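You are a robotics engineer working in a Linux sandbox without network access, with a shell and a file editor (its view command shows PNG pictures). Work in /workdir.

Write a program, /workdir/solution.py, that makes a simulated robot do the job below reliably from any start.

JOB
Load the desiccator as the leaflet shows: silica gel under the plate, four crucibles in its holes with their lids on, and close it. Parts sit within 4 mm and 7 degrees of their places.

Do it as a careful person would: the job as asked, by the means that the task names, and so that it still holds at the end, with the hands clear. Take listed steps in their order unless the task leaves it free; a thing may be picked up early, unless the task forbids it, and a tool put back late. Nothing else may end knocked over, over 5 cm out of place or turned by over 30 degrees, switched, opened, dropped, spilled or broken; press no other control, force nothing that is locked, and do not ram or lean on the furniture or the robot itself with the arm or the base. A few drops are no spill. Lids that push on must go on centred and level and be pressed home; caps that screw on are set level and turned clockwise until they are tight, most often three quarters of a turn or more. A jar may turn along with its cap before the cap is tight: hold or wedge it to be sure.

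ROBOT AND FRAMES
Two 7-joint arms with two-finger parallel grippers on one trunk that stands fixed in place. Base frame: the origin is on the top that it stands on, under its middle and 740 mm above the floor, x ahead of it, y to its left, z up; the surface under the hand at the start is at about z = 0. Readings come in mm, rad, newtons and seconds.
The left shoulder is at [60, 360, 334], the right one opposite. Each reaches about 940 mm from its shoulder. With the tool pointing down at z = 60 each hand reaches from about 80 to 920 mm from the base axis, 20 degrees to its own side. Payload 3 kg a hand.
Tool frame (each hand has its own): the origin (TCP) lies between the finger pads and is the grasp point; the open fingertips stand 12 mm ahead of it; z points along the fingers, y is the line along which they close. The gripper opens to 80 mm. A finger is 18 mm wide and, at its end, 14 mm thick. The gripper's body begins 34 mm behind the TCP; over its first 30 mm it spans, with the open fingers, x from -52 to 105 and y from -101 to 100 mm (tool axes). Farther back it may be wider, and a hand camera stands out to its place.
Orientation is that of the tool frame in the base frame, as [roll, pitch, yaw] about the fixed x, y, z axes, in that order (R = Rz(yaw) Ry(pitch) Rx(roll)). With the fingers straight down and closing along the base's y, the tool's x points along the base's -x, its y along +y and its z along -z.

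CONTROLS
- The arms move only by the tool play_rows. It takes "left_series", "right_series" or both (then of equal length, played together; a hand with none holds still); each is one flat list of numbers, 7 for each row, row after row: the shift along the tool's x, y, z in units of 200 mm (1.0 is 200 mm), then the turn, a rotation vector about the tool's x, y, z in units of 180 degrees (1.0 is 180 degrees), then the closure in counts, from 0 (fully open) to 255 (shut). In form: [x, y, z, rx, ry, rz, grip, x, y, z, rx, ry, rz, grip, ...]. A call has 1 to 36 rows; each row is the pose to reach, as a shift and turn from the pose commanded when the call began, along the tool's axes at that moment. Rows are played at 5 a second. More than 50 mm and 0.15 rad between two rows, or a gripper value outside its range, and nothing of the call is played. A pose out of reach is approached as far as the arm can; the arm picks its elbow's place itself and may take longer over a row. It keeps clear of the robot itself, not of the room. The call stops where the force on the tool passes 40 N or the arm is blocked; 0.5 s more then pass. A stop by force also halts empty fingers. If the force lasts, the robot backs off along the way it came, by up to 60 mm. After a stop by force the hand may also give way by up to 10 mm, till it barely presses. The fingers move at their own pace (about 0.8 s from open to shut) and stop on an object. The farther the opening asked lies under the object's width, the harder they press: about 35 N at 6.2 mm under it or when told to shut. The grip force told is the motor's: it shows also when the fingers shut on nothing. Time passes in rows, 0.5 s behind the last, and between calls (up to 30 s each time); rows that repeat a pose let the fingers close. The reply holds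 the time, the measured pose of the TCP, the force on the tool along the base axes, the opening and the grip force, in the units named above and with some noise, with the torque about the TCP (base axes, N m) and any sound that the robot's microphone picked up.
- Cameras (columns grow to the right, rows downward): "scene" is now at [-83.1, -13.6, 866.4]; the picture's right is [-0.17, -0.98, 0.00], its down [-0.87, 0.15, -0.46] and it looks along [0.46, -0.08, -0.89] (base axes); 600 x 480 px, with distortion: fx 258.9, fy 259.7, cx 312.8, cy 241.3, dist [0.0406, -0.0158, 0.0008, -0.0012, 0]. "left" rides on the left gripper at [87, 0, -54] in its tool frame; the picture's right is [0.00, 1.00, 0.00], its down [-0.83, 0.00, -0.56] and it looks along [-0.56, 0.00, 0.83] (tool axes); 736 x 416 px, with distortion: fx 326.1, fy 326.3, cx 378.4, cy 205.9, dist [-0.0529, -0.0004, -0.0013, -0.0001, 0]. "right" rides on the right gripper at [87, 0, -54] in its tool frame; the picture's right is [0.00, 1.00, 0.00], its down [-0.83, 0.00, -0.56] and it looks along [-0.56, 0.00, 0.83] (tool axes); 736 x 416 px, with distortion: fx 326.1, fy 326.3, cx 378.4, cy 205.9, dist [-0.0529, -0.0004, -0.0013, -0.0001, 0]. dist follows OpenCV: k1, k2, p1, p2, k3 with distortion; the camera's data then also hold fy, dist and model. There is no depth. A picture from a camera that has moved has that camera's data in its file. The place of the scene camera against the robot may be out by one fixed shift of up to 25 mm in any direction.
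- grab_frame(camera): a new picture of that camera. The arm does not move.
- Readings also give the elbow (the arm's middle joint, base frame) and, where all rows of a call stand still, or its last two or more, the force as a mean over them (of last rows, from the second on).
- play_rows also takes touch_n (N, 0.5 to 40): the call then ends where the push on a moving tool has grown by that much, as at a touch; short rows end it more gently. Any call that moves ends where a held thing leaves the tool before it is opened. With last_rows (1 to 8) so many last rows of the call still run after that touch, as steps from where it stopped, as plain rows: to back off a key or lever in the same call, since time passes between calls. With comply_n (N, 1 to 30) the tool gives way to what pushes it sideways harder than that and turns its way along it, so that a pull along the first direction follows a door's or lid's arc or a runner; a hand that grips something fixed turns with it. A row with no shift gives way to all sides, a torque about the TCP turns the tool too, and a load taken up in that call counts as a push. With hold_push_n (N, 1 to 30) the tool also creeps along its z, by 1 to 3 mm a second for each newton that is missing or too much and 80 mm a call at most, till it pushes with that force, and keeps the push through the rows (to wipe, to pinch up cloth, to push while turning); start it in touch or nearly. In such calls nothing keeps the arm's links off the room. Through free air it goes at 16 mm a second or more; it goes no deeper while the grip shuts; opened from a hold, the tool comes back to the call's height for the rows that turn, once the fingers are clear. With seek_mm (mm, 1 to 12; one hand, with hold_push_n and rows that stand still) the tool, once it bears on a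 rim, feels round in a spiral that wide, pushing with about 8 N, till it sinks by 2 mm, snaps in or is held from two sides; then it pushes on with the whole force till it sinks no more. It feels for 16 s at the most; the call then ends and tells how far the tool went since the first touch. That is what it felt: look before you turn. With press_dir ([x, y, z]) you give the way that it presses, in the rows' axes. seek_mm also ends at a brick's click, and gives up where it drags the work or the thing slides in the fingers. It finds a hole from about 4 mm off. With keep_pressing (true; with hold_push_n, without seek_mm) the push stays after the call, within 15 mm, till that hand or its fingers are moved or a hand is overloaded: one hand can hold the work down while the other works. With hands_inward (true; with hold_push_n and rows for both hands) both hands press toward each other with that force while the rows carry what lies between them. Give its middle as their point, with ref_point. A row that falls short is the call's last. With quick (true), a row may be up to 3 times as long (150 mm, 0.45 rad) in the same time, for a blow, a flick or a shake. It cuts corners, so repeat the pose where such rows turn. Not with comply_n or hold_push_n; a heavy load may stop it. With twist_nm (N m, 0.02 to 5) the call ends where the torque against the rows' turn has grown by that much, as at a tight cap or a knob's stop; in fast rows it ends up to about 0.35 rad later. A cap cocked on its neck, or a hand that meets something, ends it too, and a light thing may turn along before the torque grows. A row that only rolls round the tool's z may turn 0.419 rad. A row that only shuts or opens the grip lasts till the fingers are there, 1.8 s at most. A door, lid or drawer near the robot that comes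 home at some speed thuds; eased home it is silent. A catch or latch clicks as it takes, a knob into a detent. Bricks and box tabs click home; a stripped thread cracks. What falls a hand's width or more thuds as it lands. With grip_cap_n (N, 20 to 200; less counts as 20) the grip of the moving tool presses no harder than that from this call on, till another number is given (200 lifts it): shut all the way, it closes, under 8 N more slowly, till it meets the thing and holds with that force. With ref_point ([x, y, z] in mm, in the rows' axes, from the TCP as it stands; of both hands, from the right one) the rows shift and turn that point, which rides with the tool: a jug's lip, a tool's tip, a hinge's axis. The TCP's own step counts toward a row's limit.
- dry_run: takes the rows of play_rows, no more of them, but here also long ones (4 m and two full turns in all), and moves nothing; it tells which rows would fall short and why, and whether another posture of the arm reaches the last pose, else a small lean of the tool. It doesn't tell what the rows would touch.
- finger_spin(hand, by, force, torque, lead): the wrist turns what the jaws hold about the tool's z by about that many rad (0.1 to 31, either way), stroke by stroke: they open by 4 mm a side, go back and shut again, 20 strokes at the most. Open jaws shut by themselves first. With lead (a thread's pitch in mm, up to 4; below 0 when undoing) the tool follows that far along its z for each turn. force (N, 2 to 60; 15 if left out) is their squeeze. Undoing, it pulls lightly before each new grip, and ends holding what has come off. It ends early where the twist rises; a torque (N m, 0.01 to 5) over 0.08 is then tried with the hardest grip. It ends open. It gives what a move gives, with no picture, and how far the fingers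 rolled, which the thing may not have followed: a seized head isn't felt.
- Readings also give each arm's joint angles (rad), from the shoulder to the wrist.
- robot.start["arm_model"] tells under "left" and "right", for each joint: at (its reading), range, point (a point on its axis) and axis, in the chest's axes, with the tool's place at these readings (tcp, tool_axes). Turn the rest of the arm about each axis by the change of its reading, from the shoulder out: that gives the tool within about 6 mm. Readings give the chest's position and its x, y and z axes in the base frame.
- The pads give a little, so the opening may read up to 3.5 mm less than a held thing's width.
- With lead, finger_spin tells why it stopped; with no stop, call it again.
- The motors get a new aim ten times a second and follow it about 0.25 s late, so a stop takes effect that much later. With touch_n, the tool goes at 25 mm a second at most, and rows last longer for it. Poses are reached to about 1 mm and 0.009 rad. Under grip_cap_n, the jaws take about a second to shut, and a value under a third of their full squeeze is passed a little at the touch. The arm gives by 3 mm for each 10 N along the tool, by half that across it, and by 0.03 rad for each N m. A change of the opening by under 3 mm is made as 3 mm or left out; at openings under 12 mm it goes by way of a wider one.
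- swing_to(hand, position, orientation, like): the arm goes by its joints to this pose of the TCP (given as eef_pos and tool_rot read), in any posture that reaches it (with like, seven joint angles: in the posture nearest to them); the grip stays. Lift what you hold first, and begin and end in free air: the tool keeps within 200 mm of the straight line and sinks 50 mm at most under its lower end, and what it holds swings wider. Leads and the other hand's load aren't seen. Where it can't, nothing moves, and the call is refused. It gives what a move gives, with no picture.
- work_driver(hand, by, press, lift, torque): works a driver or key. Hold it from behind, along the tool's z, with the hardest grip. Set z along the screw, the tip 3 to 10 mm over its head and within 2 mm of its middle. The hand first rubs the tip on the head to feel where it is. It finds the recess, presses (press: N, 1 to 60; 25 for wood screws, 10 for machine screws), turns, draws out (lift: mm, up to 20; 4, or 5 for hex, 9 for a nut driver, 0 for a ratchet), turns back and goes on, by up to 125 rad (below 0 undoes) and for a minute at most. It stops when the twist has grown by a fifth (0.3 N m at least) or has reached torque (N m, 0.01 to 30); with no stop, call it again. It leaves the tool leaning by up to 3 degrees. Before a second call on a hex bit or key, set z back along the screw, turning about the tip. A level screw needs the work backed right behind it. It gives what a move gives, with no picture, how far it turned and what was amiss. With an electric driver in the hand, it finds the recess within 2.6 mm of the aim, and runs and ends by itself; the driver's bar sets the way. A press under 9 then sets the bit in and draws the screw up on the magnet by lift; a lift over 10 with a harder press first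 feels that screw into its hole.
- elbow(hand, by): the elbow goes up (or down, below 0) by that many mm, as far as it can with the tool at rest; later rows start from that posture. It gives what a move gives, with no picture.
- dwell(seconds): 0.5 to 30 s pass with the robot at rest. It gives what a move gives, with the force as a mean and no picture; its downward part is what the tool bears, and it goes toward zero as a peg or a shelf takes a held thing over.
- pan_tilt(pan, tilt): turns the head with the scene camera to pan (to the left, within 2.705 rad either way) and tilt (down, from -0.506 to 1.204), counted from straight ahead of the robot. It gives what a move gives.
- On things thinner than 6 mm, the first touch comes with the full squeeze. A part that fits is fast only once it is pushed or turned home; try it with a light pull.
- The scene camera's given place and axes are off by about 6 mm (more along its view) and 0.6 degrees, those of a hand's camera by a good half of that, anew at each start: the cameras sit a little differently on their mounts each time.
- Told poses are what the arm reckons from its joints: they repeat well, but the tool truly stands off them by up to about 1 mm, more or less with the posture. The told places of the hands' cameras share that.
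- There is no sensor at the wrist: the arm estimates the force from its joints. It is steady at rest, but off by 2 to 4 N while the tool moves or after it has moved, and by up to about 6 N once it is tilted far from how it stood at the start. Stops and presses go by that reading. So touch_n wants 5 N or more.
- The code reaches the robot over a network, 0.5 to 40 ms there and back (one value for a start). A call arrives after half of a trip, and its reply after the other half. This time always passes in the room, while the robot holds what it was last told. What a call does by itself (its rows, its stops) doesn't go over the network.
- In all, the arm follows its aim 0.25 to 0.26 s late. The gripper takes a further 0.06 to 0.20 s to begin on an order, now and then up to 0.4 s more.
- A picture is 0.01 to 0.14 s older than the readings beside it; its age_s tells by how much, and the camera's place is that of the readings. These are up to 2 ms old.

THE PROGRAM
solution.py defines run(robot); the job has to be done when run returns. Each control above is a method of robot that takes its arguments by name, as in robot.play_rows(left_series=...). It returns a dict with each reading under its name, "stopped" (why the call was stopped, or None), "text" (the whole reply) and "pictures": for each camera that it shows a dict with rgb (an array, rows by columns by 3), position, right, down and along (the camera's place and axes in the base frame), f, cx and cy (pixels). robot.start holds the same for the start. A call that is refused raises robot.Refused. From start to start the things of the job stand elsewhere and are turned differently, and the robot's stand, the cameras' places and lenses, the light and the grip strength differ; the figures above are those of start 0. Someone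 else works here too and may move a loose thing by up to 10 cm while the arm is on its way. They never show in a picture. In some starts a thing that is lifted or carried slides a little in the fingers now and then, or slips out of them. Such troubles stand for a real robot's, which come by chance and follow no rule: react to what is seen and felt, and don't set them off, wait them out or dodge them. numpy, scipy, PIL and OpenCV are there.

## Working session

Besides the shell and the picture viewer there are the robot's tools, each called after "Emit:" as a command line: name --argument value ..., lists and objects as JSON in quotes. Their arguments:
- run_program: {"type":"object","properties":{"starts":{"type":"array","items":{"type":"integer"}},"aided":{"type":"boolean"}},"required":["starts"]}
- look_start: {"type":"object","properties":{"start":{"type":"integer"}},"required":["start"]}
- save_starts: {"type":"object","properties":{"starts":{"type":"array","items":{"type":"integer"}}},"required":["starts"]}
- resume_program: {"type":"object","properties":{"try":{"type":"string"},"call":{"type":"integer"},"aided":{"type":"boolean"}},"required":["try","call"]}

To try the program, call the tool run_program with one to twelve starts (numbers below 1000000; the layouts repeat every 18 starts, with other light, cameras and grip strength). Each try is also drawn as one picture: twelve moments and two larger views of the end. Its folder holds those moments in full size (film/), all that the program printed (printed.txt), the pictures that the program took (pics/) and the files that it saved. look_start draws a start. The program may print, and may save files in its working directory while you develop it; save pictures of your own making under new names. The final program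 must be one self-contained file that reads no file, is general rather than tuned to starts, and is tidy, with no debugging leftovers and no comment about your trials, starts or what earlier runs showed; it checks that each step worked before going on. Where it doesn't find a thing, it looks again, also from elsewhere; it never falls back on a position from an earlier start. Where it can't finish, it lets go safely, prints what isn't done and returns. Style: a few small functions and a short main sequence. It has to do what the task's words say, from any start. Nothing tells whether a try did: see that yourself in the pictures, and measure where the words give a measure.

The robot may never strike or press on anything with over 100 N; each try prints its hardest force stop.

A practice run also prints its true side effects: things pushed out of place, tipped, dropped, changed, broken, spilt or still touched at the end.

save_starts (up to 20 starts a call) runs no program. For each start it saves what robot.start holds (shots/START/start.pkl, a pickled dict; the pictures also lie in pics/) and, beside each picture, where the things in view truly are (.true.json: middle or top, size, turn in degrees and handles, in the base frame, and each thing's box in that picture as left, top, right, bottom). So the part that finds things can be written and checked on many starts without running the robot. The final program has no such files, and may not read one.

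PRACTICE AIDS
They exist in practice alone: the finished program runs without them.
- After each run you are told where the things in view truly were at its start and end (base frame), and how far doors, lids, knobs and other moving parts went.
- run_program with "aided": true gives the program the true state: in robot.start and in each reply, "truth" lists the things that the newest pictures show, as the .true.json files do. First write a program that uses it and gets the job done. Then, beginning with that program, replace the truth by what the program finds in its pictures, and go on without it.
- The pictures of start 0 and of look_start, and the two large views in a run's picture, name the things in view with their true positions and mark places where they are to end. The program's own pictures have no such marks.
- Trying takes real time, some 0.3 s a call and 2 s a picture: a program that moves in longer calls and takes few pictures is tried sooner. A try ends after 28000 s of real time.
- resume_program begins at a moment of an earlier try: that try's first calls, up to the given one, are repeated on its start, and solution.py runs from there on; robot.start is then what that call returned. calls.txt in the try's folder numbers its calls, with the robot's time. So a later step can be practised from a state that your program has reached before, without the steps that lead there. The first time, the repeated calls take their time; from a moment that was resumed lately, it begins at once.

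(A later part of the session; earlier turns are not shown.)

```bash
cd /workdir && cat src/50_job.py
```

```text
# ---------------------------------------------------------------- handling

GRIP_N, TOUCH_N = 30, 6
LEANS = {0: 0, 15: 6, -15: 6, -30: 6, -45: 7, 27: 8, -56: 9}  # degrees, and what each costs: it means a second grasp
LOWEST = 61.  # of the TCP in the desiccator; below that the hand would sit on the flange
BOTH = dict.fromkeys(HANDS, 0)


def grasp_point(thing, axes):
    """Where the TCP goes so that the pads lie on the thing's axis. Leaning flat into a tight spot, it stays short."""
    part, along = thing.part, axes[:, 2]
    height = max(part.hold_z, part.floor_z + 9 * (abs(axes[2, 0]) + abs(along[2])))
    short = np.array([9, 9, 3]) if along[2] > -.6 and not part.fallen else 3
    return thing.foot + height * thing.axes[:, 2] - short * along


def grasp_ways(thing, yaws=None):
    """Ways along the tool's axis to a grasp, from well above or, at a cost, from close by."""
    if thing.part is WHEEL:
        choices = [(thing.pose[5] + side * np.pi / 2, lean, cost) for lean, cost in LEANS.items() for side in (1, -1)]
    elif yaws is not None:
        choices = [(yaw, 0, 0) for yaw in yaws]
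    elif thing.part.fallen:  # the fingers close about across it, and the hand leans so that it has far to turn
        skews = abs(np.sin(YAWS) * np.sin(thing.part.fallen))
        leans = np.where(np.cos(YAWS) > 0, min(LEANS), max(LEANS))
        choices = [(thing.pose[5] + yaw, lean, 25 * skew + abs(lean - best) / 5) for lean in LEANS
                   for yaw, skew, best in zip(YAWS, skews, leans) if skew < .5 and abs(np.cos(yaw)) > .1]
    else:
        choices = [(yaw, lean, cost) for lean, cost in LEANS.items() for yaw in YAWS]
    choices = [(pointing(yaw, np.radians(lean)), cost) for yaw, lean, cost in choices]
    return [Way(axes, grasp_point(thing, axes) - np.outer([back, back / 2, 0], axes[:, 2]), cost + extra)
            for axes, cost in choices for back, extra in ((CRUISE, 0), (60, 2))]


class Handler(Bench):
    """Takes things up and sets them down."""

    def grasp_cost(self, thing, hands, skip=()):
        return self.cost(hands, grasp_ways(thing), thing.part.width + 22, [thing, *skip])

    def stays(self, thing):
        """Looks at a thing once more. False if it is no longer where the map had it."""
        view, mapped = self.view(), thing.pose.copy()
        if match([view], thing, self.scene())[1] < .25:  # too little of it could show from here
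            return True
        seen = self.locate(view, thing, LOOSE if self.within(thing) else LEVEL)
        turned = thing.part.fallen % np.pi and abs(thing.pose[5] - mapped[5]) > .2
        return seen and not turned and apart(thing.foot, mapped) < 8

    def close_in(self, thing, way):
        """Goes down a way to a grasp, looking again from afar and from close by. False if the thing has moved."""
        if not self.stays(thing):
            return False
        short = thing.part.height - thing.part.hold_z + 26
        self.move(grasp_point(thing, way.axes) - short * way.axes[:, 2], way.axes)
        if not self.within(thing) and not self.stays(thing):
            return False
        return self.move(grasp_point(thing, way.axes), way.axes, step=5, touch_n=8)

    def yaws_at(self, foot):
        """How a hand may be turned in the desiccator. Near the wall, the fingers have to close along it."""
        x, y, _ = foot - self.bowl.foot
        return np.arctan2(y, x) + np.array([0, np.pi]) if np.hypot(x, y) > 20 else YAWS

    def pick(self, thing, hands):
        inside = self.within(thing)
        opening = thing.part.width + (thing.part.play if inside else 22)
        tried = []
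        while len(tried) < 5:
            ways = grasp_ways(thing, self.yaws_at(thing.foot) if inside else None)
            for way, other in product(ways, tried):  # after a miss it is better to come from another side
                way.cost += 3 * max(way.axes[:, 0] @ other.axes[:, 0], 0)
            way = self.reach(hands, ways, opening, self.desiccator() if inside else [thing])
            tried.append(way)
            self.set_grip(opening)
            if self.close_in(thing, way):
                self.set_grip(0, grip_cap_n=GRIP_N)
                if abs(self.opening - thing.part.width) < 4:
                    position, axes = self.pose()
                    self.things.remove(thing)
                    self.held = thing.moved(-position @ axes, axes.T)
                    self.move([position + 15 * UP, way.points[0]], way.axes)
                    return
                self.set_grip(opening)
            self.move([self.pose()[0] - 20 * way.axes[:, 2], way.points[0]], way.axes)
        raise Setback(f"the {thing.kind} could not be grasped")

    def hang(self, axes):
        """From the TCP to the point under the held thing's middle, as low as the thing reaches."""
        thing, part = self.held.moved(0, axes), self.held.part
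        depth = (part.hull @ thing.axes[2]).min() if part.fallen else 0
        return thing.foot + np.r_[thing.axes[:2, 2] * part.height / 2, depth]

    def lower(self, spot, axes):
        """Takes the held thing straight down to a spot. False if it met something on the way."""
        end, inside = spot - self.hang(axes), apart(spot, self.bowl.foot) < 80
        self.move([[*end[:2], self.pose()[0][2] - 10], end + (115 - spot[2] if inside else 25) * UP], axes)
        end[2] = max(end[2], LOWEST * inside)
        if self.move(end + 4 * UP, axes, step=4, touch_n=TOUCH_N):
            self.move(end, axes, step=1, touch_n=TOUCH_N)
        return self.pose()[0][2] - end[2] < 2.3

    def release(self, z):
        """Lets go of the held thing, which is to come to rest at that height."""
        thing, self.held = self.held.moved(*self.pose()), None
        self.set_grip(thing.part.width + thing.part.play)
        thing.pose[2:5] = z, 0, 0
        self.things.append(thing)

    def withdraw(self):
        """Backs the hand up and out of the things."""
        position, axes = self.pose()
        if position[2] < 170:
            self.move([position - 25 * axes[:, 2], position - 25 * axes[:, 2] + (170 - position[2]) * UP], axes)

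    def set_aside(self):
        """Sets the held thing down on a free patch of the bench, as nearly upright as the hand can turn it."""
        held, spots = self.held, np.array([(x, y, 0.) for x in range(200, 640, 40) for y in range(-400, 401, 40)])
        room = np.minimum(self.room_gaps(spots + 20 * UP), post_gaps(spots, KEEP_OUT) - 40) - held.part.radius
        costs = np.maximum(70 - room, 0) / 10 + np.linalg.norm(spots - [400, 0, 0], axis=1) / 70
        lean = -np.arcsin(held.axes[0, 2]) - np.sign(held.axes[0, 0]) * held.part.fallen
        turns = [pointing(yaw, lean.clip(*np.radians([min(LEANS), max(LEANS)]))) for yaw in YAWS[::2]]
        ways = [Way(axes, spots[i] - self.hang(axes) + np.outer([100, 50, 0], UP), costs[i], spots[i])
                for i in np.flatnonzero(room > 20) for axes in turns]
        way = self.reach({self.active: 0}, ways, held.part.width + held.part.play)
        self.feel_held(self.view())
        self.lower(way.note, way.axes)
        self.release(0)
        self.withdraw()
        if held.part.fallen:
            self.survey()

    def slide_bowl(self, thing):
        """Takes the desiccator by its flange and slides it a little away from a thing that it bars the way to."""
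        spots = self.home + ring(40, 0, count=16)[:, :3]
        spots = spots[self.room_gaps(spots + 10 * UP, self.desiccator()) > BOWL.radius]
        shift = max(spots, key=lambda spot: apart(spot, thing.foot), default=self.bowl.foot) - self.bowl.foot
        if np.linalg.norm(shift) < 10 or self.grasp_cost(thing, BOTH, self.things) == np.inf:
            raise Setback(f"no arm gets at the {thing.kind}")
        ways, opening = [], BOWL.width + 8
        for side, yaw in product((1, -1), (1, -1)):
            flange = side * 85 * shift / np.linalg.norm(shift) + 91 * UP
            points = self.bowl.foot + flange + [CRUISE * UP, 0 * UP, shift]
            ways.append(Way(pointing(np.arctan2(shift[1], shift[0]) + yaw * np.pi / 2), points, 1 - side, flange))
        way = self.reach(BOTH, ways, opening, self.desiccator())
        self.set_grip(opening)
        if not self.locate(self.view(), self.bowl):
            raise Setback("the desiccator is gone")
        point = self.bowl.foot + way.note
        self.move(point + 30 * UP, way.axes)
        if self.move(point, way.axes, step=5, touch_n=8):
            self.set_grip(0, grip_cap_n=GRIP_N)
            self.move(point + shift, way.axes, step=2, touch_n=25)
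            self.set_grip(opening)
        self.move(self.pose()[0] + CRUISE * UP, way.axes)
        self.locate(self.view(), self.bowl)

    def make_room(self, thing):
        """If a closer look bears out that a thing is barred, sets a neighbour aside or else slides the desiccator."""
        if thing.part is FALLEN[0][0]:  # a tin that has rolled up to something still has its faces free
            thing.part = WHEEL
            return
        self.reach(BOTH, [replace(way, points=way.points[:1]) for way in grasp_ways(thing)], 80)
        if not self.stays(thing) or self.grasp_cost(thing, BOTH) < np.inf:
            return
        others = [other for other in self.things if other is not thing and other not in self.desiccator()]
        for other in sorted(others, key=lambda other: apart(other.foot, thing.foot) - other.part.radius)[:3]:
            if max(self.grasp_cost(thing, BOTH, [other]), self.grasp_cost(other, BOTH)) < np.inf:
                self.pick(other, BOTH)
                return self.set_aside()
        self.slide_bowl(thing)

    def clear_ways(self):
        """If the desiccator is going to be in the way, it is slid now, while it has no load that could shift."""
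        parts = [thing for thing in self.things if thing not in self.desiccator()]
        for thing in parts:
            if self.grasp_cost(thing, BOTH, parts) == np.inf:
                with suppress(Setback):
                    self.slide_bowl(thing)


# ---------------------------------------------------------------- the job

# Each crucible is looked at again before the lids go on, and each lid before the cover.
ORDER = [0, 1, 2, 3, 4, 5, 2, 3, 4, 6, 7, 8, 9, 6, 7, 8, 10]


class Loader(Handler):
    """Puts the parts in their seats and checks them there."""

    def seat(self, step):
        """Where the foot of a step's part belongs, and the thing that it sits on."""
        part = STEPS[step]
        host = self.placed[1] if part is CRUCIBLE else self.placed[step - 4] if part is LID else self.bowl
        foot = host.foot + (host.axes @ HOLES[step - 2] if part is CRUCIBLE else 0)
        return np.r_[foot[:2], part.seat_z], host

    def inside(self, step):
        """The part in the desiccator that is meant for a step's seat, if there is one."""
        return next(filter(self.within, self.loose(STEPS[step].kind)), None)

    def closed(self):
        return any(thing.part is COVER for thing in self.desiccator())

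    def seat_ways(self, step, hang):
        """Ways from above the desiccator down to a seat, for a part whose foot lies at hang in the tool's frame."""
        ways, yaws = [], self.yaws_at(self.seat(step)[0])
        if self.held and self.held.part is PLATE:  # it goes in square, as the leaflet shows it
            yaws = np.radians([45, 135, 225, 315]) - self.held.moved(0, pointing(0)).pose[5]
        for axes in map(pointing, yaws):
            end = self.seat(step)[0] - axes @ hang
            heights = [ABOVE - 40, 140, max(end[2], LOWEST)]
            ways.append(Way(axes, np.array([self.bowl.foot + ABOVE * UP] + [[*end[:2], z] for z in heights])))
        return ways

    def fetch(self, part, step):
        """Takes up such a part with the fingers straight down, in a hand that can take it to the step's seat."""
        ways = self.seat_ways(step, (part.hold_z + 3) * UP)
        costs = {hand: self.cost({hand: 0}, ways, part.width + part.play, self.desiccator()) for hand in HANDS}
        hands = {hand: min(cost - min(costs.values()), 8) for hand, cost in costs.items()}
        for _ in range(8):
            costs = {thing: self.grasp_cost(thing, hands) for thing in self.loose(part.kind)}
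            if not costs:
                raise Setback(f"no {part.kind} is to be seen")
            thing = min(costs, key=costs.get)
            if costs[thing] == np.inf:
                self.make_room(thing)
                continue
            self.pick(thing, hands)
            if hands[self.active] < 8 and thing.part is part and self.held.axes[2, 2] < -.99:
                return
            self.set_aside()
        raise Setback(f"no hand can take a {part.kind} to its place")

    def rack(self):
        """The plate with the rims of the crucibles in it, which show how it is turned once they hide its holes."""
        rims = [CRUCIBLE.edges[0] + [*hole[:2], CRUCIBLE.seat_z - PLATE.seat_z, 0, 0, 0]
                for step, hole in enumerate(HOLES, 2) if step in self.placed]
        return Thing(replace(PLATE, edges=PLATE.edges + rims), self.placed[1].pose)

    def look_in(self, step):
        """A picture from above the desiccator, with the desiccator and the host of a step's part measured in it."""
        if not self.held and np.linalg.norm(self.pose()[0] - self.bowl.foot - ABOVE * UP) > 20:
            self.hover(BOTH)
        view = self.view()
        if not self.closed() and not self.locate(view, self.bowl):
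            raise Setback("the desiccator is gone")
        host = self.seat(step)[1]
        if host is not self.bowl:
            self.locate(view, self.rack() if host.part is PLATE else host, SHIFTED)
        return view

    def jolted(self, view):
        """Whether the desiccator has moved. Its flange cannot be told from the cover's, so then the lids show it."""
        if self.closed():
            lids = [thing for thing in self.things if thing.part is LID]
            return np.mean([match([view], lid, self.scene(), 2)[0] for lid in lids]) < .4
        return apart(self.bowl.foot, self.stand) > 5

    def levelled(self, axes):
        """These tool axes, leaned a little if the held part would otherwise come down askew."""
        thing = self.held.moved(0, axes)
        lean = min(thing.tilt - .7 / thing.part.radius, .085)
        return cv2.Rodrigues(thing.pose[3:] * [-1, -1, 0] * lean / thing.tilt)[0] @ axes if lean > 0 else axes

    def put_in(self, step):
        """Seats the held part and lets go of it. If it does not go in, it is set aside for a fresh grasp."""
        part = self.held.part
        for _ in range(3):
            ways = self.seat_ways(step, self.held.foot)
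            way = self.reach({self.active: 0}, ways, part.width + part.play, self.desiccator())
            self.feel_held(self.look_in(step))
            if apart(self.bowl.foot, way.points[0]) > 8:
                continue
            seated = self.lower(self.seat(step)[0] + part.spare * UP, self.levelled(way.axes))
            if seated:
                self.release(part.seat_z)
            self.withdraw()
            self.move(way.points[0], way.axes)
            if seated:
                return
        self.set_aside()

    def sits(self, thing, step):
        """Whether a part in the desiccator is well within 4 mm and 7 degrees of its seat."""
        part = thing.part
        for _ in range(2):
            view = self.look_in(step)
            if part is TIN:
                self.stand = self.bowl.foot.copy()
            elif self.jolted(view):
                raise Jolt
            thing.pose[2:5] = part.seat_z, 0, 0
            seen = self.locate(view, thing, LOOSE)
            if seen and thing.tilt < np.radians(5) and abs(thing.foot[2] - part.seat_z) < 3:
                thing.pose[2:5] = part.seat_z, 0, 0
                fit([view], thing, LEVEL, self.scene(), (3, 1))
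                if apart(thing.foot, self.seat(step)[0]) < part.slack:
                    return True
            posture = self.joints(self.active)
            self.swing(np.r_[posture[:6], posture[6] + (2 if posture[6] < -.8 else -2)])
        if not seen:
            self.things.remove(thing)
            raise Setback(f"the {thing.kind} does not show in the desiccator")
        return False

    def centre(self, tin):
        """The fingers cannot reach the tin on the desiccator's floor, so it is drawn along with a crucible's foot."""
        self.fetch(CRUCIBLE, 0)
        lag, heading = .5, 0 * UP  # by how much the tin stays behind the hand, and which way it was drawn last
        for _ in range(5):
            way = self.reach({self.active: 0}, self.seat_ways(0, self.held.foot), 45, self.desiccator())
            view = self.look_in(0)
            self.feel_held(view)
            miss = (self.bowl.foot - tin.foot) * [1, 1, 0] if self.locate(view, tin) else 0 * UP
            if np.linalg.norm(miss) < 1.5:
                break
            lag, heading = np.clip(lag + miss @ heading, 0, 5), miss / np.linalg.norm(miss)
            self.lower(tin.foot + (TIN.height - 2.5) * UP, way.axes)
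            position, axes = self.pose()
            self.move(position + miss + lag * heading - .7 * UP, axes, step=2)
            self.move([self.pose()[0] + 30 * UP, way.points[0]], axes)
        self.set_aside()

    def search(self, step):
        """Frees the hand and maps the bench afresh. A part that stays missing may have fallen into its seat."""
        self.withdraw()
        if self.held:
            self.set_aside()
        self.set_grip(30)
        self.survey()
        if self.missing(STEPS[step].kind) and not self.inside(step):
            self.things.append(standing(STEPS[step], self.seat(step)[0]))
        self.look_in(0)  # the lookouts place the desiccator only roughly

    def take_out(self, step):
        """Moves a step's part from the desiccator to the bench. True once it is out."""
        if thing := self.inside(step):
            self.look_in(step)
            self.pick(thing, BOTH)
            self.set_aside()
        return not self.inside(step)

    def advance(self, step):
        """Does what a step needs next. True once its part is seen to sit in its seat."""
        part, thing = STEPS[step], self.inside(step)
        if not thing:
            self.fetch(part, step)
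            self.put_in(step)
        elif self.sits(thing, step):
            self.placed[step] = thing
        elif part is TIN:
            self.centre(thing)
        else:  # on the bench it stands straight again for a fresh grasp
            self.take_out(step)
        return step in self.placed

    def persist(self, action, step):
        """Repeats an action on a step's part until it is done. After a setback, the bench is searched first."""
        self.placed.pop(step, None)
        trouble = None
        for _ in range(12):
            try:
                if trouble:
                    self.search(step)
                trouble = None
                if action(step):
                    return
            except Setback as why:
                trouble = why
        raise Setback(trouble or f"the {STEPS[step].kind} would not go into its place")

    def load(self):
        """One go at the whole job, from the tin up. False if a jolt calls for another."""
        for step in range(len(STEPS) - 1, 0, -1):
            self.persist(self.take_out, step)
        self.survey()
        self.clear_ways()
        with suppress(Jolt):
            for step in ORDER:
                self.persist(self.advance, step)
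        return len(self.placed) == len(STEPS)

    def get_ready(self):
        """Lifts both hands above everything before the arms swing to their rests."""
        for hand in HANDS:
            self.active, self.grip[hand] = hand, 160
            position, axes = self.pose()
            self.move([*position[:2], 450], axes, step=40)
        for hand in HANDS:
            self.active = hand
            self.park()

    def stand_down(self):
        """Sets down whatever is still held and takes the hands away."""
        with suppress(Setback):
            if self.held:
                self.withdraw()
                self.set_aside()
        with suppress(Setback):
            if self.active:
                self.withdraw()
                self.park()


def run(robot):
    loader = Loader(robot)
    try:
        loader.get_ready()
        if not any(loader.load() for _ in range(3)):
            raise Setback("the desiccator does not stay put")
        print("The desiccator is loaded and closed.")
    except (Setback, robot.Refused) as why:
        left = [part.kind for step, part in enumerate(STEPS) if step not in loader.placed]
        print(f"Stopped: {why}. Not in place: {', '.join(left)}.")
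    loader.stand_down()
```

```bash
cd /workdir && cat src/40_bench.py
```

```text
# ---------------------------------------------------------------- knowing where the things are

ABOVE = 235.  # the height from which a hand looks into the desiccator
LOOKOUTS = [[(400, 300, 0), (420, 420, -90), (520, 300, 180)],  # x, y, heading of the left hand; the right mirrors it
            [(380, 150, 90), (350, 400, 135), (380, 60, 180), (560, 150, 0)],
            [(560, 400, 60), (300, 480, 180), (500, 80, -90)]]


class Bench(Arms):
    """Keeps the map up to date from the pictures of the hands' cameras."""

    def __init__(self, robot):
        super().__init__(robot)
        self.mounts = {hand: np.zeros(6) for hand in HANDS}
        self.bowl = None
        self.home = self.stand = None  # where the desiccator stood at first, and when the tin was last checked
        self.placed = {}  # the thing of each step that is done

    def scene(self, but=None):
        """All that may hide something."""
        things = self.things + [self.leaflet, self.held and self.held.moved(*self.pose())]
        return [thing for thing in things if thing and thing is not but]

    def within(self, thing):
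        return thing.foot[2] > 3 and apart(thing.foot, self.bowl.foot) < 80

    def desiccator(self):
        return [self.bowl, *filter(self.within, self.things)]

    def loose(self, kind):
        return [thing for thing in self.things if thing.kind == kind and thing not in self.placed.values()]

    def view(self):
        balls = [MAST, [(x, y, z, r) for x, y, r, top in FEET for z in np.arange(top - r / 2, 0, -50)]]
        for hand in HANDS:
            fingers = finger_balls(self.read[hand + "_grip_width"]) + [0, 0, 0, 2]
            arm = np.column_stack(arm_balls(hand, self.joints(hand), [fingers]))
            balls.append(np.r_[arm[:MIDDLE], arm[-len(fingers):]] if hand == self.active else arm)
        picture = self.robot.grab_frame(camera=self.active)["pictures"][self.active]
        return View(picture, self.mounts[self.active], np.vstack(balls))

    def look_from(self, lookouts):
        views = []
        for hand in sorted(HANDS, key=lambda hand: hand != self.active):
            side = -MIRROR[hand][1]
            for x, y, heading in lookouts:
                ways = [Way(pointing(np.radians(side * heading + off)), np.array([[x, side * y, 400.]]), abs(off) / 5)
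                        for off in (0, 15, -15, 30, -30)]
                with suppress(Setback):
                    self.reach({hand: 0}, ways, self.read[hand + "_grip_width"])
                    views.append(self.view())
        return views

    def hover(self, hands):
        """Brings an empty hand over the middle of the desiccator."""
        self.reach(hands, [Way(pointing(yaw), self.bowl.foot[None] + ABOVE * UP) for yaw in YAWS], 80)

    def calibrate(self, views):
        """Finds how the cameras sit on the hands, from the desiccator's flange as seen while each wrist rolls."""
        views = list(views)
        for hand in sorted(HANDS, key=lambda hand: hand != self.active):
            self.hover({hand: 0})
            posture = self.joints(hand)
            for roll in (-2.8, -.8, 1.2):
                self.swing(np.r_[posture[:6], roll])
                views.append(self.view())
                self.locate(views[-1], self.bowl)
        views = [view for view in views if match([view], self.bowl, self.scene(), 20)[0] > .5]
        cameras = [(mount, MOUNT) for mount in self.mounts.values()] + [(view.sway, SWAY) for view in views]
        fit(views, self.bowl, LEVEL, self.scene(), (12, 5, 2, 1), cameras)

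    def survey(self):
        """Maps the bench afresh, and looks from further places as long as something is missing."""
        views, bowl_seen = [], False
        for lookouts in LOOKOUTS:
            views += self.look_from(lookouts)
            self.leaflet = self.leaflet or find_large(views, LEAFLET, [])
            if self.bowl:
                bowl_seen = bowl_seen or any(self.locate(view, self.bowl) for view in views)
            elif bowl := find_large(views, BOWL, self.scene()):
                self.bowl, self.things, self.home, bowl_seen = bowl, [bowl], bowl.foot.copy(), True
                self.calibrate(views)
            if bowl_seen and self.leaflet:
                fit(views, self.leaflet, LEVEL, [], (12, 5, 2))
                self.things = self.desiccator()
                for parts in [[COVER], [PLATE], [TIN], [CRUCIBLE], [LID]] + FALLEN:
                    if (count := self.missing(parts[0].kind)) > 0:
                        self.things += find(views, parts, self.scene())[:count]
                if len(self.things) > len(STEPS):
                    return
        if not (bowl_seen and self.leaflet):
            raise Setback("the desiccator or its leaflet is nowhere to be seen")

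    def missing(self, kind):
        return sum(part.kind == kind for part in STEPS) - sum(thing.kind == kind for thing in self.things)

    def locate(self, view, thing, spread=LEVEL):
        """Moves a thing to where the view shows it, at its place on the map or nearby. False if it does not show."""
        scene, guess = self.scene(but=thing), Thing(thing.part, thing.pose.copy())
        fit([view], guess, spread, scene, (9, 4, 1.2) if thing.part is PLATE else (5, 2.5, 1.2))
        share, outlines = match([view], guess, scene)
        if share < .45 or outlines < .08:
            found = find([view], [thing.part], scene, thing.foot[2])
            guess = next((t for t in found if apart(t.foot, thing.foot) < (150 if thing.foot[2] < 3 else 30)), None)
            if not guess:
                return False
            if thing.part is PLATE:  # its holes keep their numbers
                guess.pose[5] -= np.round((guess.pose[5] - thing.pose[5]) / (np.pi / 2)) * np.pi / 2
            fit([view], guess, spread, scene)
        for content in self.desiccator()[1:] if thing is self.bowl else []:
            content.foot[:] += guess.foot - thing.foot
        thing.pose[:] = guess.pose
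        return True

    def feel_held(self, view):
        """Measures how the held thing lies in the fingers. That it has slid down takes clearly better evidence."""
        (position, axes), scores = self.pose(), {}
        for drop, spread in ((0, PINCHED), (0, SLID), (4, SLID), (8, SLID), (12, SLID)):
            thing = self.held.moved(position - drop * UP, axes)
            fit([view], thing, spread, [], heading=np.arctan2(-axes[0, 1], axes[1, 1]))
            scores[thing] = match([view], thing, [])[0] - .2 * (spread is SLID)
        thing = max(scores, key=scores.get)
        if scores[thing] > .4:
            self.held = thing.moved(-position @ axes, axes.T)
```

```bash
cd /workdir && cat src/00_head.py src/10_parts.py src/25_vision.py
```

```text
"""Loads a desiccator: gel tin, plate, four crucibles, their lids, and the glass cover.

Lengths are in mm and angles in rad, in the base frame unless said otherwise.
"""
from contextlib import suppress
from dataclasses import dataclass, replace
from itertools import product

import cv2
import numpy as np
from scipy.ndimage import map_coordinates, maximum_filter
from scipy.optimize import least_squares
from scipy.sparse.csgraph import dijkstra
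from scipy.spatial.distance import cdist
from scipy.spatial.transform import Rotation

UP = np.array([0., 0., 1.])
HANDS = ("left", "right")


class Setback(Exception):
    """A part is not where it was thought to be, or no arm can make a move."""


class Jolt(Exception):
    """The desiccator has moved since the plate went in, so the tin under it may have slid."""


def turn(axis, angle):
    """Rotation matrices about a base axis ("y" or "z") for any array of angles."""
    c, s, o = np.cos(angle), np.sin(angle), np.zeros_like(angle)
    rows = [c, -s, o, s, c, o, o, o, o + 1] if axis == "z" else [c, o, s, o, o + 1, o, -s, o, c]
    return np.stack(rows, -1).reshape(np.shape(angle) + (3, 3))


def apart(a, b):
    """The level distance between two points."""
    return np.hypot(a[0] - b[0], a[1] - b[1])


# ---------------------------------------------------------------- the parts

def ring(radius, z, side=1, centre=(0, 0), count=48):
    """Points and directions along a circular edge that is brighter inside (side 1) or outside (side -1)."""
    angle = np.linspace(0, 2 * np.pi, count, endpoint=False)
    out = np.c_[np.cos(angle), np.sin(angle), 0 * angle]
    return np.c_[radius * out + [*centre, z], side * np.cross(UP, out)]


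def line(start, end, count):
    """Points and directions along a straight edge that is brighter on its left."""
    return np.c_[np.linspace(start, end, count), np.tile(np.subtract(end, start) / count, (count, 1))]


@dataclass(eq=False)
class Part:
    kind: str
    radius: float
    height: float
    edges: list  # what shows of it, the first being the one to search for; without any, its outline does
    discs: list = ()  # what it hides, as flat rings: outer radius, height, inner radius
    sure: float = .6  # the share of its edges that has to show
    width: float = 0.  # between the fingers
    play: float = 15.  # how much wider they open in the desiccator
    hold_z: float = 0.  # where the middle of the pads goes, above its foot
    floor_z: float = 2.  # the lowest that a fingertip may go
    seat_z: float = 0.  # height of its foot in the desiccator
    slack: float = 3.  # how far its rim may be off there
    spare: float = 0.  # how far short of there it is let go, so that it does not drag the desiccator along
    yaws: tuple = (0.,)  # the ways of being turned that look different
    fallen: float = 0.  # by how much it has tipped over toward its x axis
    hull: np.ndarray = None  # points round a fallen part


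def fallen(kind, degrees, width, profile, edges=()):
    """A part that lies tipped over. Its profile gives radii and heights, counted from where the fingers take it."""
    tip = turn("y", np.radians(degrees))
    hull = np.vstack([ring(*circle)[:, :3] for circle in profile]) @ tip.T
    lift = -hull[:, 2].min() * UP
    return Part(kind, np.hypot(*hull[:, :2].T).max(), np.ptp(hull[:, 2]),
                [np.c_[edge[:, :3] @ tip.T + lift, edge[:, 3:] @ tip.T] for edge in edges],
                sure=.55, width=width, hold_z=lift[2], fallen=np.radians(degrees), hull=hull + lift,
                yaws=np.radians(range(0, 360, 45 if degrees < 180 else 360)))


HOLES = 47. * np.array([(1, 0, 0), (0, 1, 0), (-1, 0, 0), (0, -1, 0)])
CARD_HALF, CARD_DEPTH, CARD_TOP = 210., 193., np.array([137., 265.])  # its top edge: how far back, how high
LEAFLET = Part("leaflet", 0, 0, [line((0, CARD_HALF, 0), (0, -CARD_HALF, 0), 40),
                                 line((0, -CARD_HALF, 0), (68, -CARD_HALF, 132), 20),
                                 line((68, CARD_HALF, 132), (0, CARD_HALF, 0), 20)])
BOWL = Part("bowl", 93, 92, [np.r_[ring(93.7, 92, count=96), ring(76.3, 92, -1)]], [(95, 91.9, 75)], width=17.4)
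COVER = Part("cover", 93, 75, [ring(93.7, 6, count=96), ring(17, 71)], [(18, 70.9, 0), (18, 60, 0)],
             width=33.7, hold_z=67, floor_z=57, seat_z=92, slack=2.5, spare=3)
PLATE = Part("plate", 74, 47, [ring(74, 6.5, count=96)] + [ring(14.6, 6.5, -1, hole[:2], 24) for hole in HOLES],
             [(75, 6.4, 0), (10, 32, 0), (10, 39, 0), (10, 47, 0)],
             width=17.6, hold_z=39, floor_z=20, seat_z=42, yaws=np.radians(range(0, 90, 10)))
TIN = Part("tin", 29, 24, [ring(29.2, 24), ring(27.3, 24, -1)], [(30, z, 0) for z in (0, 12, 23.9)],
           sure=.22, width=57, play=12, hold_z=23, floor_z=5, seat_z=6, slack=2.2)
CRUCIBLE = Part("crucible", 19.5, 37, [np.r_[ring(19.75, 37), ring(17.95, 37, -1)]],
                [(12, 1, 0), (17.5, 17, 0), (20.2, 36.9, 0)],
                sure=.4, width=38.6, play=5.5, hold_z=31.5, floor_z=10, seat_z=32, slack=1.4)  # a lean of 4 degrees
LID = Part("lid", 22, 24, [ring(22, 7.3)], [(23, 7.2, 0), (6, 16, 0), (6, 24, 0)],
           sure=.7, width=10.9, hold_z=20.5, floor_z=11.5, seat_z=62.7, slack=2.1)
FALLEN = [[fallen("tin", 90, 57, [(29, -12), (29, 12)], [ring(29, -12)[16:33], ring(29, 12, -1)[16:33]]),
           fallen("tin", 180, 57, [(29, -12), (29, 12)], [ring(29, -12, -1)])],  # it only shines where it faces up
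          [fallen("crucible", degrees, 37, [(10.5, -22), (19.75, 15)]) for degrees in (76, 180)],
          [fallen("lid", 138, 43, [(14, -7.3), (22, -3), (22, 0), (4.6, 16.7)])]]
WHEEL = replace(FALLEN[0][0], width=23, hold_z=48)  # a tin on its side, as it is pinched by its faces
STEPS = [TIN, PLATE] + 4 * [CRUCIBLE] + 4 * [LID] + [COVER]


@dataclass(eq=False)
class Thing:
    part: Part
    pose: np.ndarray  # the middle of its underside, its tilt as a turn about x and y, and its yaw

    @property
    def kind(self):
        return self.part.kind

    @property
    def foot(self):
        return self.pose[:3]

    @property
    def axes(self):
        return cv2.Rodrigues(self.pose[3:] * [1, 1, 0])[0] @ turn("z", self.pose[5])

    @property
    def tilt(self):
        return np.hypot(*self.pose[3:5])

    def moved(self, position, axes):
        """This thing, posed in a frame with that origin and those axes, as posed outside that frame."""
        axes, foot = axes @ self.axes, position + axes @ self.foot
        heading = np.arctan2(axes[1, 2], axes[0, 2])
        tilt = np.arccos(axes[2, 2].clip(-1, 1)) * np.array([-np.sin(heading), np.cos(heading), 0])
        spin = cv2.Rodrigues(tilt)[0].T @ axes
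        return Thing(self.part, np.r_[foot, tilt[:2], np.arctan2(spin[1, 0], spin[0, 0])])


def standing(part, foot, yaw=0.):
    return Thing(part, np.r_[foot, 0, 0, yaw].astype(float))


# ---------------------------------------------------------------- seeing

TOP_SCALE, TOP_HALF = 240., 380  # a picture redrawn as seen straight down: its focal length and half its width, in px
FAINT, STRONG = .03, .1  # the contrast of an edge between white parts, and of one against the bench

# How far each number of a pose may be off.
LEVEL = (20, 20, 0, 0, 0, .3)  # a part that stands on something level
SHIFTED = (1, 1, 0, 0, 0, .05)  # one in its seat
LOOSE = (3, 3, 3, .1, .1, .05)  # one that may sit askew
PINCHED = (.8, .6, 3, .05, .05, .05)  # one between the fingers
SLID = (3, .6, 5, .05, .05, .05)  # one that has slid in them
MOUNT = (3, 3, 4, .006, .006, .006)  # a camera on its hand
SWAY = (.6, .6, .6, .001, .001, .001)  # a hand as the arm reckons it


def card_gaps(points, leaflet):
    """Distance of each point from the leaflet and from the shelf and wall behind it."""
    back, along, up = np.moveaxis((points - leaflet.foot) @ leaflet.axes, -1, 0)
    face = (up * CARD_TOP[0] - back * CARD_TOP[1]) / np.hypot(*CARD_TOP)
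    tent = np.maximum.reduce([face, abs(along) - CARD_HALF, back - CARD_DEPTH, up - CARD_TOP[1]])
    return np.minimum.reduce([tent, np.maximum(CARD_DEPTH + 30 - back, up - 220), CARD_DEPTH + 130 - back])


def is_new(thing, others):
    return all(apart(thing.foot, other.foot) > max(thing.part.radius, other.part.radius)
               or abs(thing.foot[2] - other.foot[2]) > 4 for other in others)


def sample(image, pixels):
    return map_coordinates(image, [pixels[..., 1], pixels[..., 0]], order=1, mode="nearest")


def slopes(image):
    return [cv2.Scharr(image, cv2.CV_32F, *order, scale=1 / 32) for order in ((1, 0), (0, 1))]


class View:
    """A picture of a hand camera. mount is the shift and turn by which the camera sits off its told place."""

    def __init__(self, picture, mount, balls):
        self.picture, self.mount, self.balls = picture, mount, balls
        self.told = Rotation.from_matrix(np.array([picture[k] for k in ("right", "down", "along")]).T).as_matrix()
        self.light = cv2.GaussianBlur((np.float32(picture["rgb"][..., 1:].max(2)) / 255) ** 2.2, (0, 0), .8)
        self.slopes, self.sway = slopes(self.light), np.zeros(6)

    @property
    def position(self):
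        return self.picture["position"] + self.told @ (self.mount + self.sway)[:3]

    def project(self, points):
        """The pixels of points in the base frame; those behind or far beside the camera fall outside the picture."""
        p, axes = self.picture, self.told @ cv2.Rodrigues((self.mount + self.sway)[3:])[0]
        x, y, z = np.moveaxis((points - self.position) @ axes, -1, 0)
        z = np.maximum(z, np.hypot(x, y) / 2)
        x, y, (k1, k2, p1, p2, k3) = x / z, y / z, p["dist"]
        r = x * x + y * y
        gain = 1 + r * (k1 + r * (k2 + r * k3)) + 2 * (p1 * y + p2 * x)
        return np.stack([p["f"] * (x * gain + p2 * r) + p["cx"], p["fy"] * (y * gain + p1 * r) + p["cy"]], -1)

    def shows(self, points, things):
        """Which points lie in the picture, with neither the robot nor one of the things before them."""
        eye, pixels = self.position, self.project(points)
        rays, balls = points - eye, self.balls[:, :3] - eye
        shown = ((pixels > 3) & (pixels < np.array(self.light.shape[::-1]) - 4)).all(1)
        shown &= -rays[:, 2] > .45 * np.hypot(*rays[:, :2].T)
        share = (balls @ rays.T / (rays ** 2).sum(1)).clip(0, 1)
        shown &= (np.linalg.norm(share[..., None] * rays - balls[:, None], axis=-1) > self.balls[:, 3:]).all(0)
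        for thing in things:
            if thing.part is LEAFLET:
                shown &= card_gaps(eye + np.linspace(.2, 1, 30)[:, None, None] * rays, thing).min(0) > -2
            for outer, z, inner in thing.part.discs:
                centre = thing.foot + z * thing.axes[:, 2] - eye
                share = centre @ thing.axes[:, 2] / (rays @ thing.axes[:, 2])
                off = np.linalg.norm(share[:, None] * rays - centre, axis=1)
                shown &= (off > outer) | (off < inner) | (share < 0) | (share > 1)
        return shown

    def edges(self, thing):
        """The part's edges, or else its outline as seen from here."""
        if thing.part.edges:
            return np.vstack(thing.part.edges)
        pixels = np.float32(self.project(thing.foot + thing.part.hull @ thing.axes.T))
        loop = cv2.convexHull(pixels, clockwise=True, returnPoints=False).ravel()
        corners = thing.part.hull[np.r_[loop, loop[0]]]
        run = np.r_[0, np.linalg.norm(np.diff(corners, axis=0), axis=1).cumsum()]
        points = np.column_stack([np.interp(np.linspace(0, run[-1], 49), run, column) for column in corners.T])
        return np.c_[(points[1:] + points[:-1]) / 2, np.diff(points, axis=0)]

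    def snap(self, thing, reach, things):
        """Searches across the thing's edges. Gives the edge points that show, and for each
        the pixel at which it was found, the direction across it, its slope and how much of the reach it took."""
        edges, axes = self.edges(thing), thing.axes
        points = thing.foot + edges[:, :3] @ axes.T
        shown = self.shows(points, {*things, thing})
        edges, points = edges[shown], points[shown]
        pixels = self.project(points)
        along = self.project(points + .1 * edges[:, 3:] @ axes.T) - pixels
        along /= np.linalg.norm(along, axis=1, keepdims=True)
        across = along[:, ::-1] * [1, -1]
        span = max(2., reach * self.picture["f"] / np.linalg.norm(thing.foot - self.position))
        steps = np.arange(-np.ceil(span) - 1, np.ceil(span) + 1.5, .5)
        slope = np.stack([sample(s, pixels + steps[:, None, None] * across) for s in self.slopes], -1)
        rise = (slope * across).sum(-1)
        level = sample(self.light, pixels + steps[:, None, None] * across)
        clean = (rise - abs((slope * along).sum(-1))) / (level + .004) ** .75
        before, here, after = rise[:-4], rise[2:-2], rise[4:]
        peak = (here >= rise[1:-3]) & (here >= rise[3:-1]) & (here > np.maximum(before, after))
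        strength = np.where(peak, clean[2:-2], 0).clip(0)
        offset = steps[2:-2, None] + np.where(peak, (after - before) / (4 * here - 2 * before - 2 * after + 1e-9), 0)
        best = (np.tanh(strength / (3 * FAINT)) * np.exp(-(offset / span) ** 2)).argmax(0), np.arange(len(edges))
        return edges[:, :3], pixels + offset[best][:, None] * across, across, strength[best], offset[best] / span

    def top(self):
        """The picture as a camera looking straight down would take it: x to the right, y downward."""
        x, y = np.meshgrid(*2 * [np.arange(-TOP_HALF, TOP_HALF) / TOP_SCALE])
        pixels = np.float32(self.project(self.position + np.dstack([x, y, -np.ones_like(x)])))
        image = 4 * (self.light + .004) ** .25
        return cv2.remap(image, pixels, None, cv2.INTER_LINEAR, borderMode=cv2.BORDER_REPLICATE)

    def from_top(self, pixels, z):
        """The feet of things whose points at that height lie at these pixels of the top picture."""
        xy = self.position[:2] + (pixels - TOP_HALF) * (self.position[2] - z) / TOP_SCALE
        return np.c_[xy, np.zeros(len(xy))]

    def guesses(self, part, things, z=0.):
        """Such parts as this picture may show standing at that height, the likeliest first."""
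        edges = ring(19, (part.hold_z + part.height) / 2) if part.fallen else part.edges[0] + [0, 0, z, 0, 0, 0]
        cells = np.rint(edges[:, :2] * TOP_SCALE / (self.position[2] - edges[0, 2])).astype(int)
        half, votes = abs(cells).max(), 0
        slope = slopes(cv2.GaussianBlur(self.top(), (0, 0), half / 2 if part.fallen else .7))  # fallen, it is a blob
        for rise, weights in zip(slope, (-edges[:, 4], edges[:, 3])):
            kernel = np.zeros((2 * half + 1, 2 * half + 1), np.float32)
            np.add.at(kernel, (cells[:, 1] + half, cells[:, 0] + half), weights / len(edges))
            votes = votes + cv2.filter2D(rise / np.sqrt(slope[0] ** 2 + slope[1] ** 2 + 4 * FAINT ** 2), -1, kernel)
        rows, columns = np.nonzero((votes == maximum_filter(votes, half)) & (votes > .2))
        feet = self.from_top(np.c_[columns, rows], edges[0, 2])[np.argsort(-votes[rows, columns])]
        room = np.min([post_gaps(feet, FEET)] + [card_gaps(feet, t) for t in things if t.part is LEAFLET], 0)
        feet = feet[self.shows(feet + edges[0, 2] * UP, things) & (room > .6 * part.radius)] + z * UP
        feet = [foot for foot in feet if is_new(standing(part, foot), things)]
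        return [standing(part, foot, yaw) for foot in feet[:12] for yaw in part.yaws]

    def leaflet_guesses(self):
        """Leaflets that would have a bottom corner at an end of one of the long straight edges in this picture."""
        guesses = []
        for ends in cv2.createLineSegmentDetector().detect(np.uint8(self.top() * 60))[0].reshape(-1, 2, 2):
            a, b = self.from_top(ends, 0)
            length = np.linalg.norm(b - a)
            if length > 80 and self.shows(np.array([a, b]) * .9 + np.array([b, a]) * .1, []).all():
                way = (b - a) / length
                guesses += [standing(LEAFLET, foot, np.arctan2(way[0], -way[1]) + flip)
                            for foot in (a + CARD_HALF * way, b - CARD_HALF * way) for flip in (0, np.pi)]
        return guesses

    def shows_gel(self, thing, things):
        """Whether the middle of the thing's open end shows, and is blue."""
        part = thing.part
        axis = thing.axes @ turn("y", part.fallen)[:, 2]
        point = thing.foot + (part.hold_z * UP + TIN.height / 2 * axis if part.fallen else part.height * axis)
        red, green, blue = cv2.getRectSubPix(np.uint8(self.picture["rgb"]), (5, 5), self.project(point)).mean((0, 1))
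        faces_camera = (self.position - point) @ axis > 0
        return blue > 1.3 * max(red, green) and faces_camera and self.shows(point[None], things)[0]


def fit(views, thing, spread, scene, reaches=(5, 2.5, 1.2), cameras=(), heading=0.):
    """Moves a thing so that its edges lie on those in the views. Its spread is counted at the height of its rim,
    along and across the heading. cameras adds further poses with their spreads."""
    unknowns = [(thing.pose, spread), *cameras]
    values, spreads = (np.concatenate(column) for column in zip(*unknowns))
    freedom = np.diag(spreads)[:, spreads > 0].astype(float)
    freedom[:6] = np.kron(np.eye(2), turn("z", heading)) @ freedom[:6]
    freedom[:3] += np.cross(views[0].edges(thing)[0, 2] * UP, freedom[3:6], axis=0)
    steps = np.zeros(freedom.shape[1])

    def misses(steps, marks):
        changed = (values + freedom @ steps).reshape(-1, 6)
        for (pose, _), value in zip(unknowns, changed):
            pose[:] = value
        axes = thing.axes
        return np.concatenate([steps] + [
            np.arcsinh(2 * ((view.project(thing.foot + local @ axes.T) - found) * across).sum(1))
            * np.tanh(strength / (2 * FAINT)) / 2 for view, local, found, across, strength, _ in marks if len(local)])

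    for reach in reaches:
        marks = [(view, *view.snap(thing, reach, scene)) for view in views]
        steps = least_squares(misses, steps, args=(marks,), x_scale="jac", max_nfev=8).x
        misses(steps, [])


def match(views, thing, scene, reach=1.):
    """The share of the thing's visible edges that lie where they should, and how many outlines of it are visible."""
    strength, offset = np.concatenate([view.snap(thing, reach, scene)[3:] for view in views], axis=1)
    hits = np.tanh(strength / (STRONG if thing.foot[2] < 20 else FAINT)) * np.exp(-(offset / .8) ** 4)
    return hits.sum() / max(len(hits), 12), len(hits) / len(views[0].edges(thing))


def confirm(guess, own_view, views, scene):
    """Fits a guess to the view that it came from, then to all. Gives how well they bear it out, or 0."""
    part = guess.part
    for seen_in, reaches in (([own_view], (9, 5, 2) if part.fallen else (5, 2)), (views, (5, 2))):
        if match(seen_in, guess, scene, reaches[0] + 1)[0] < part.sure - .15:
            return 0
        fit(seen_in, guess, LEVEL, scene, reaches)
    share, outlines = match(views, guess, scene, 1 if len(views) == 1 else 3)
    blue = np.mean([view.shows_gel(guess, scene) for view in views])
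    enough = share > part.sure and outlines > (.75 if part.fallen else .4) * min(len(views), 2)
    return share + blue if enough and (part.fallen or (blue > 0) == (part is TIN)) else 0


def find(views, parts, scene, z=0.):
    """All such parts that stand at that height and are not yet in the scene, the surest first."""
    scores, found = {}, []
    for part, view in product(parts, views):
        done = [thing for thing, score in scores.items() if score > .9 and thing.part is part]
        scores.update({guess: confirm(guess, view, views, scene)
                       for guess in view.guesses(part, scene, z) if is_new(guess, done)})
    for thing in sorted(scores, key=scores.get, reverse=True):
        if scores[thing] and is_new(thing, scene + found):
            found.append(thing)
    return found


def find_large(views, part, scene):
    """The leaflet or the desiccator, or None. These are large enough to be found before the cameras are calibrated."""
    def evidence(views, thing):
        share, outlines = match(views, thing, scene, 12 if len(views) == 1 else 25)
        return (share - .6) * outlines

    fitted = []
    for view in views:
        guesses = view.leaflet_guesses() if part is LEAFLET else view.guesses(part, scene)
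        for guess in sorted(guesses, key=lambda guess: -evidence([view], guess))[:8]:
            fit([view], guess, LEVEL, scene, (12, 5, 2))
            fitted.append(guess)
    best = max(fitted, key=lambda guess: evidence(views, guess), default=None)
    return best if best and evidence(views, best) > .17 else None
```

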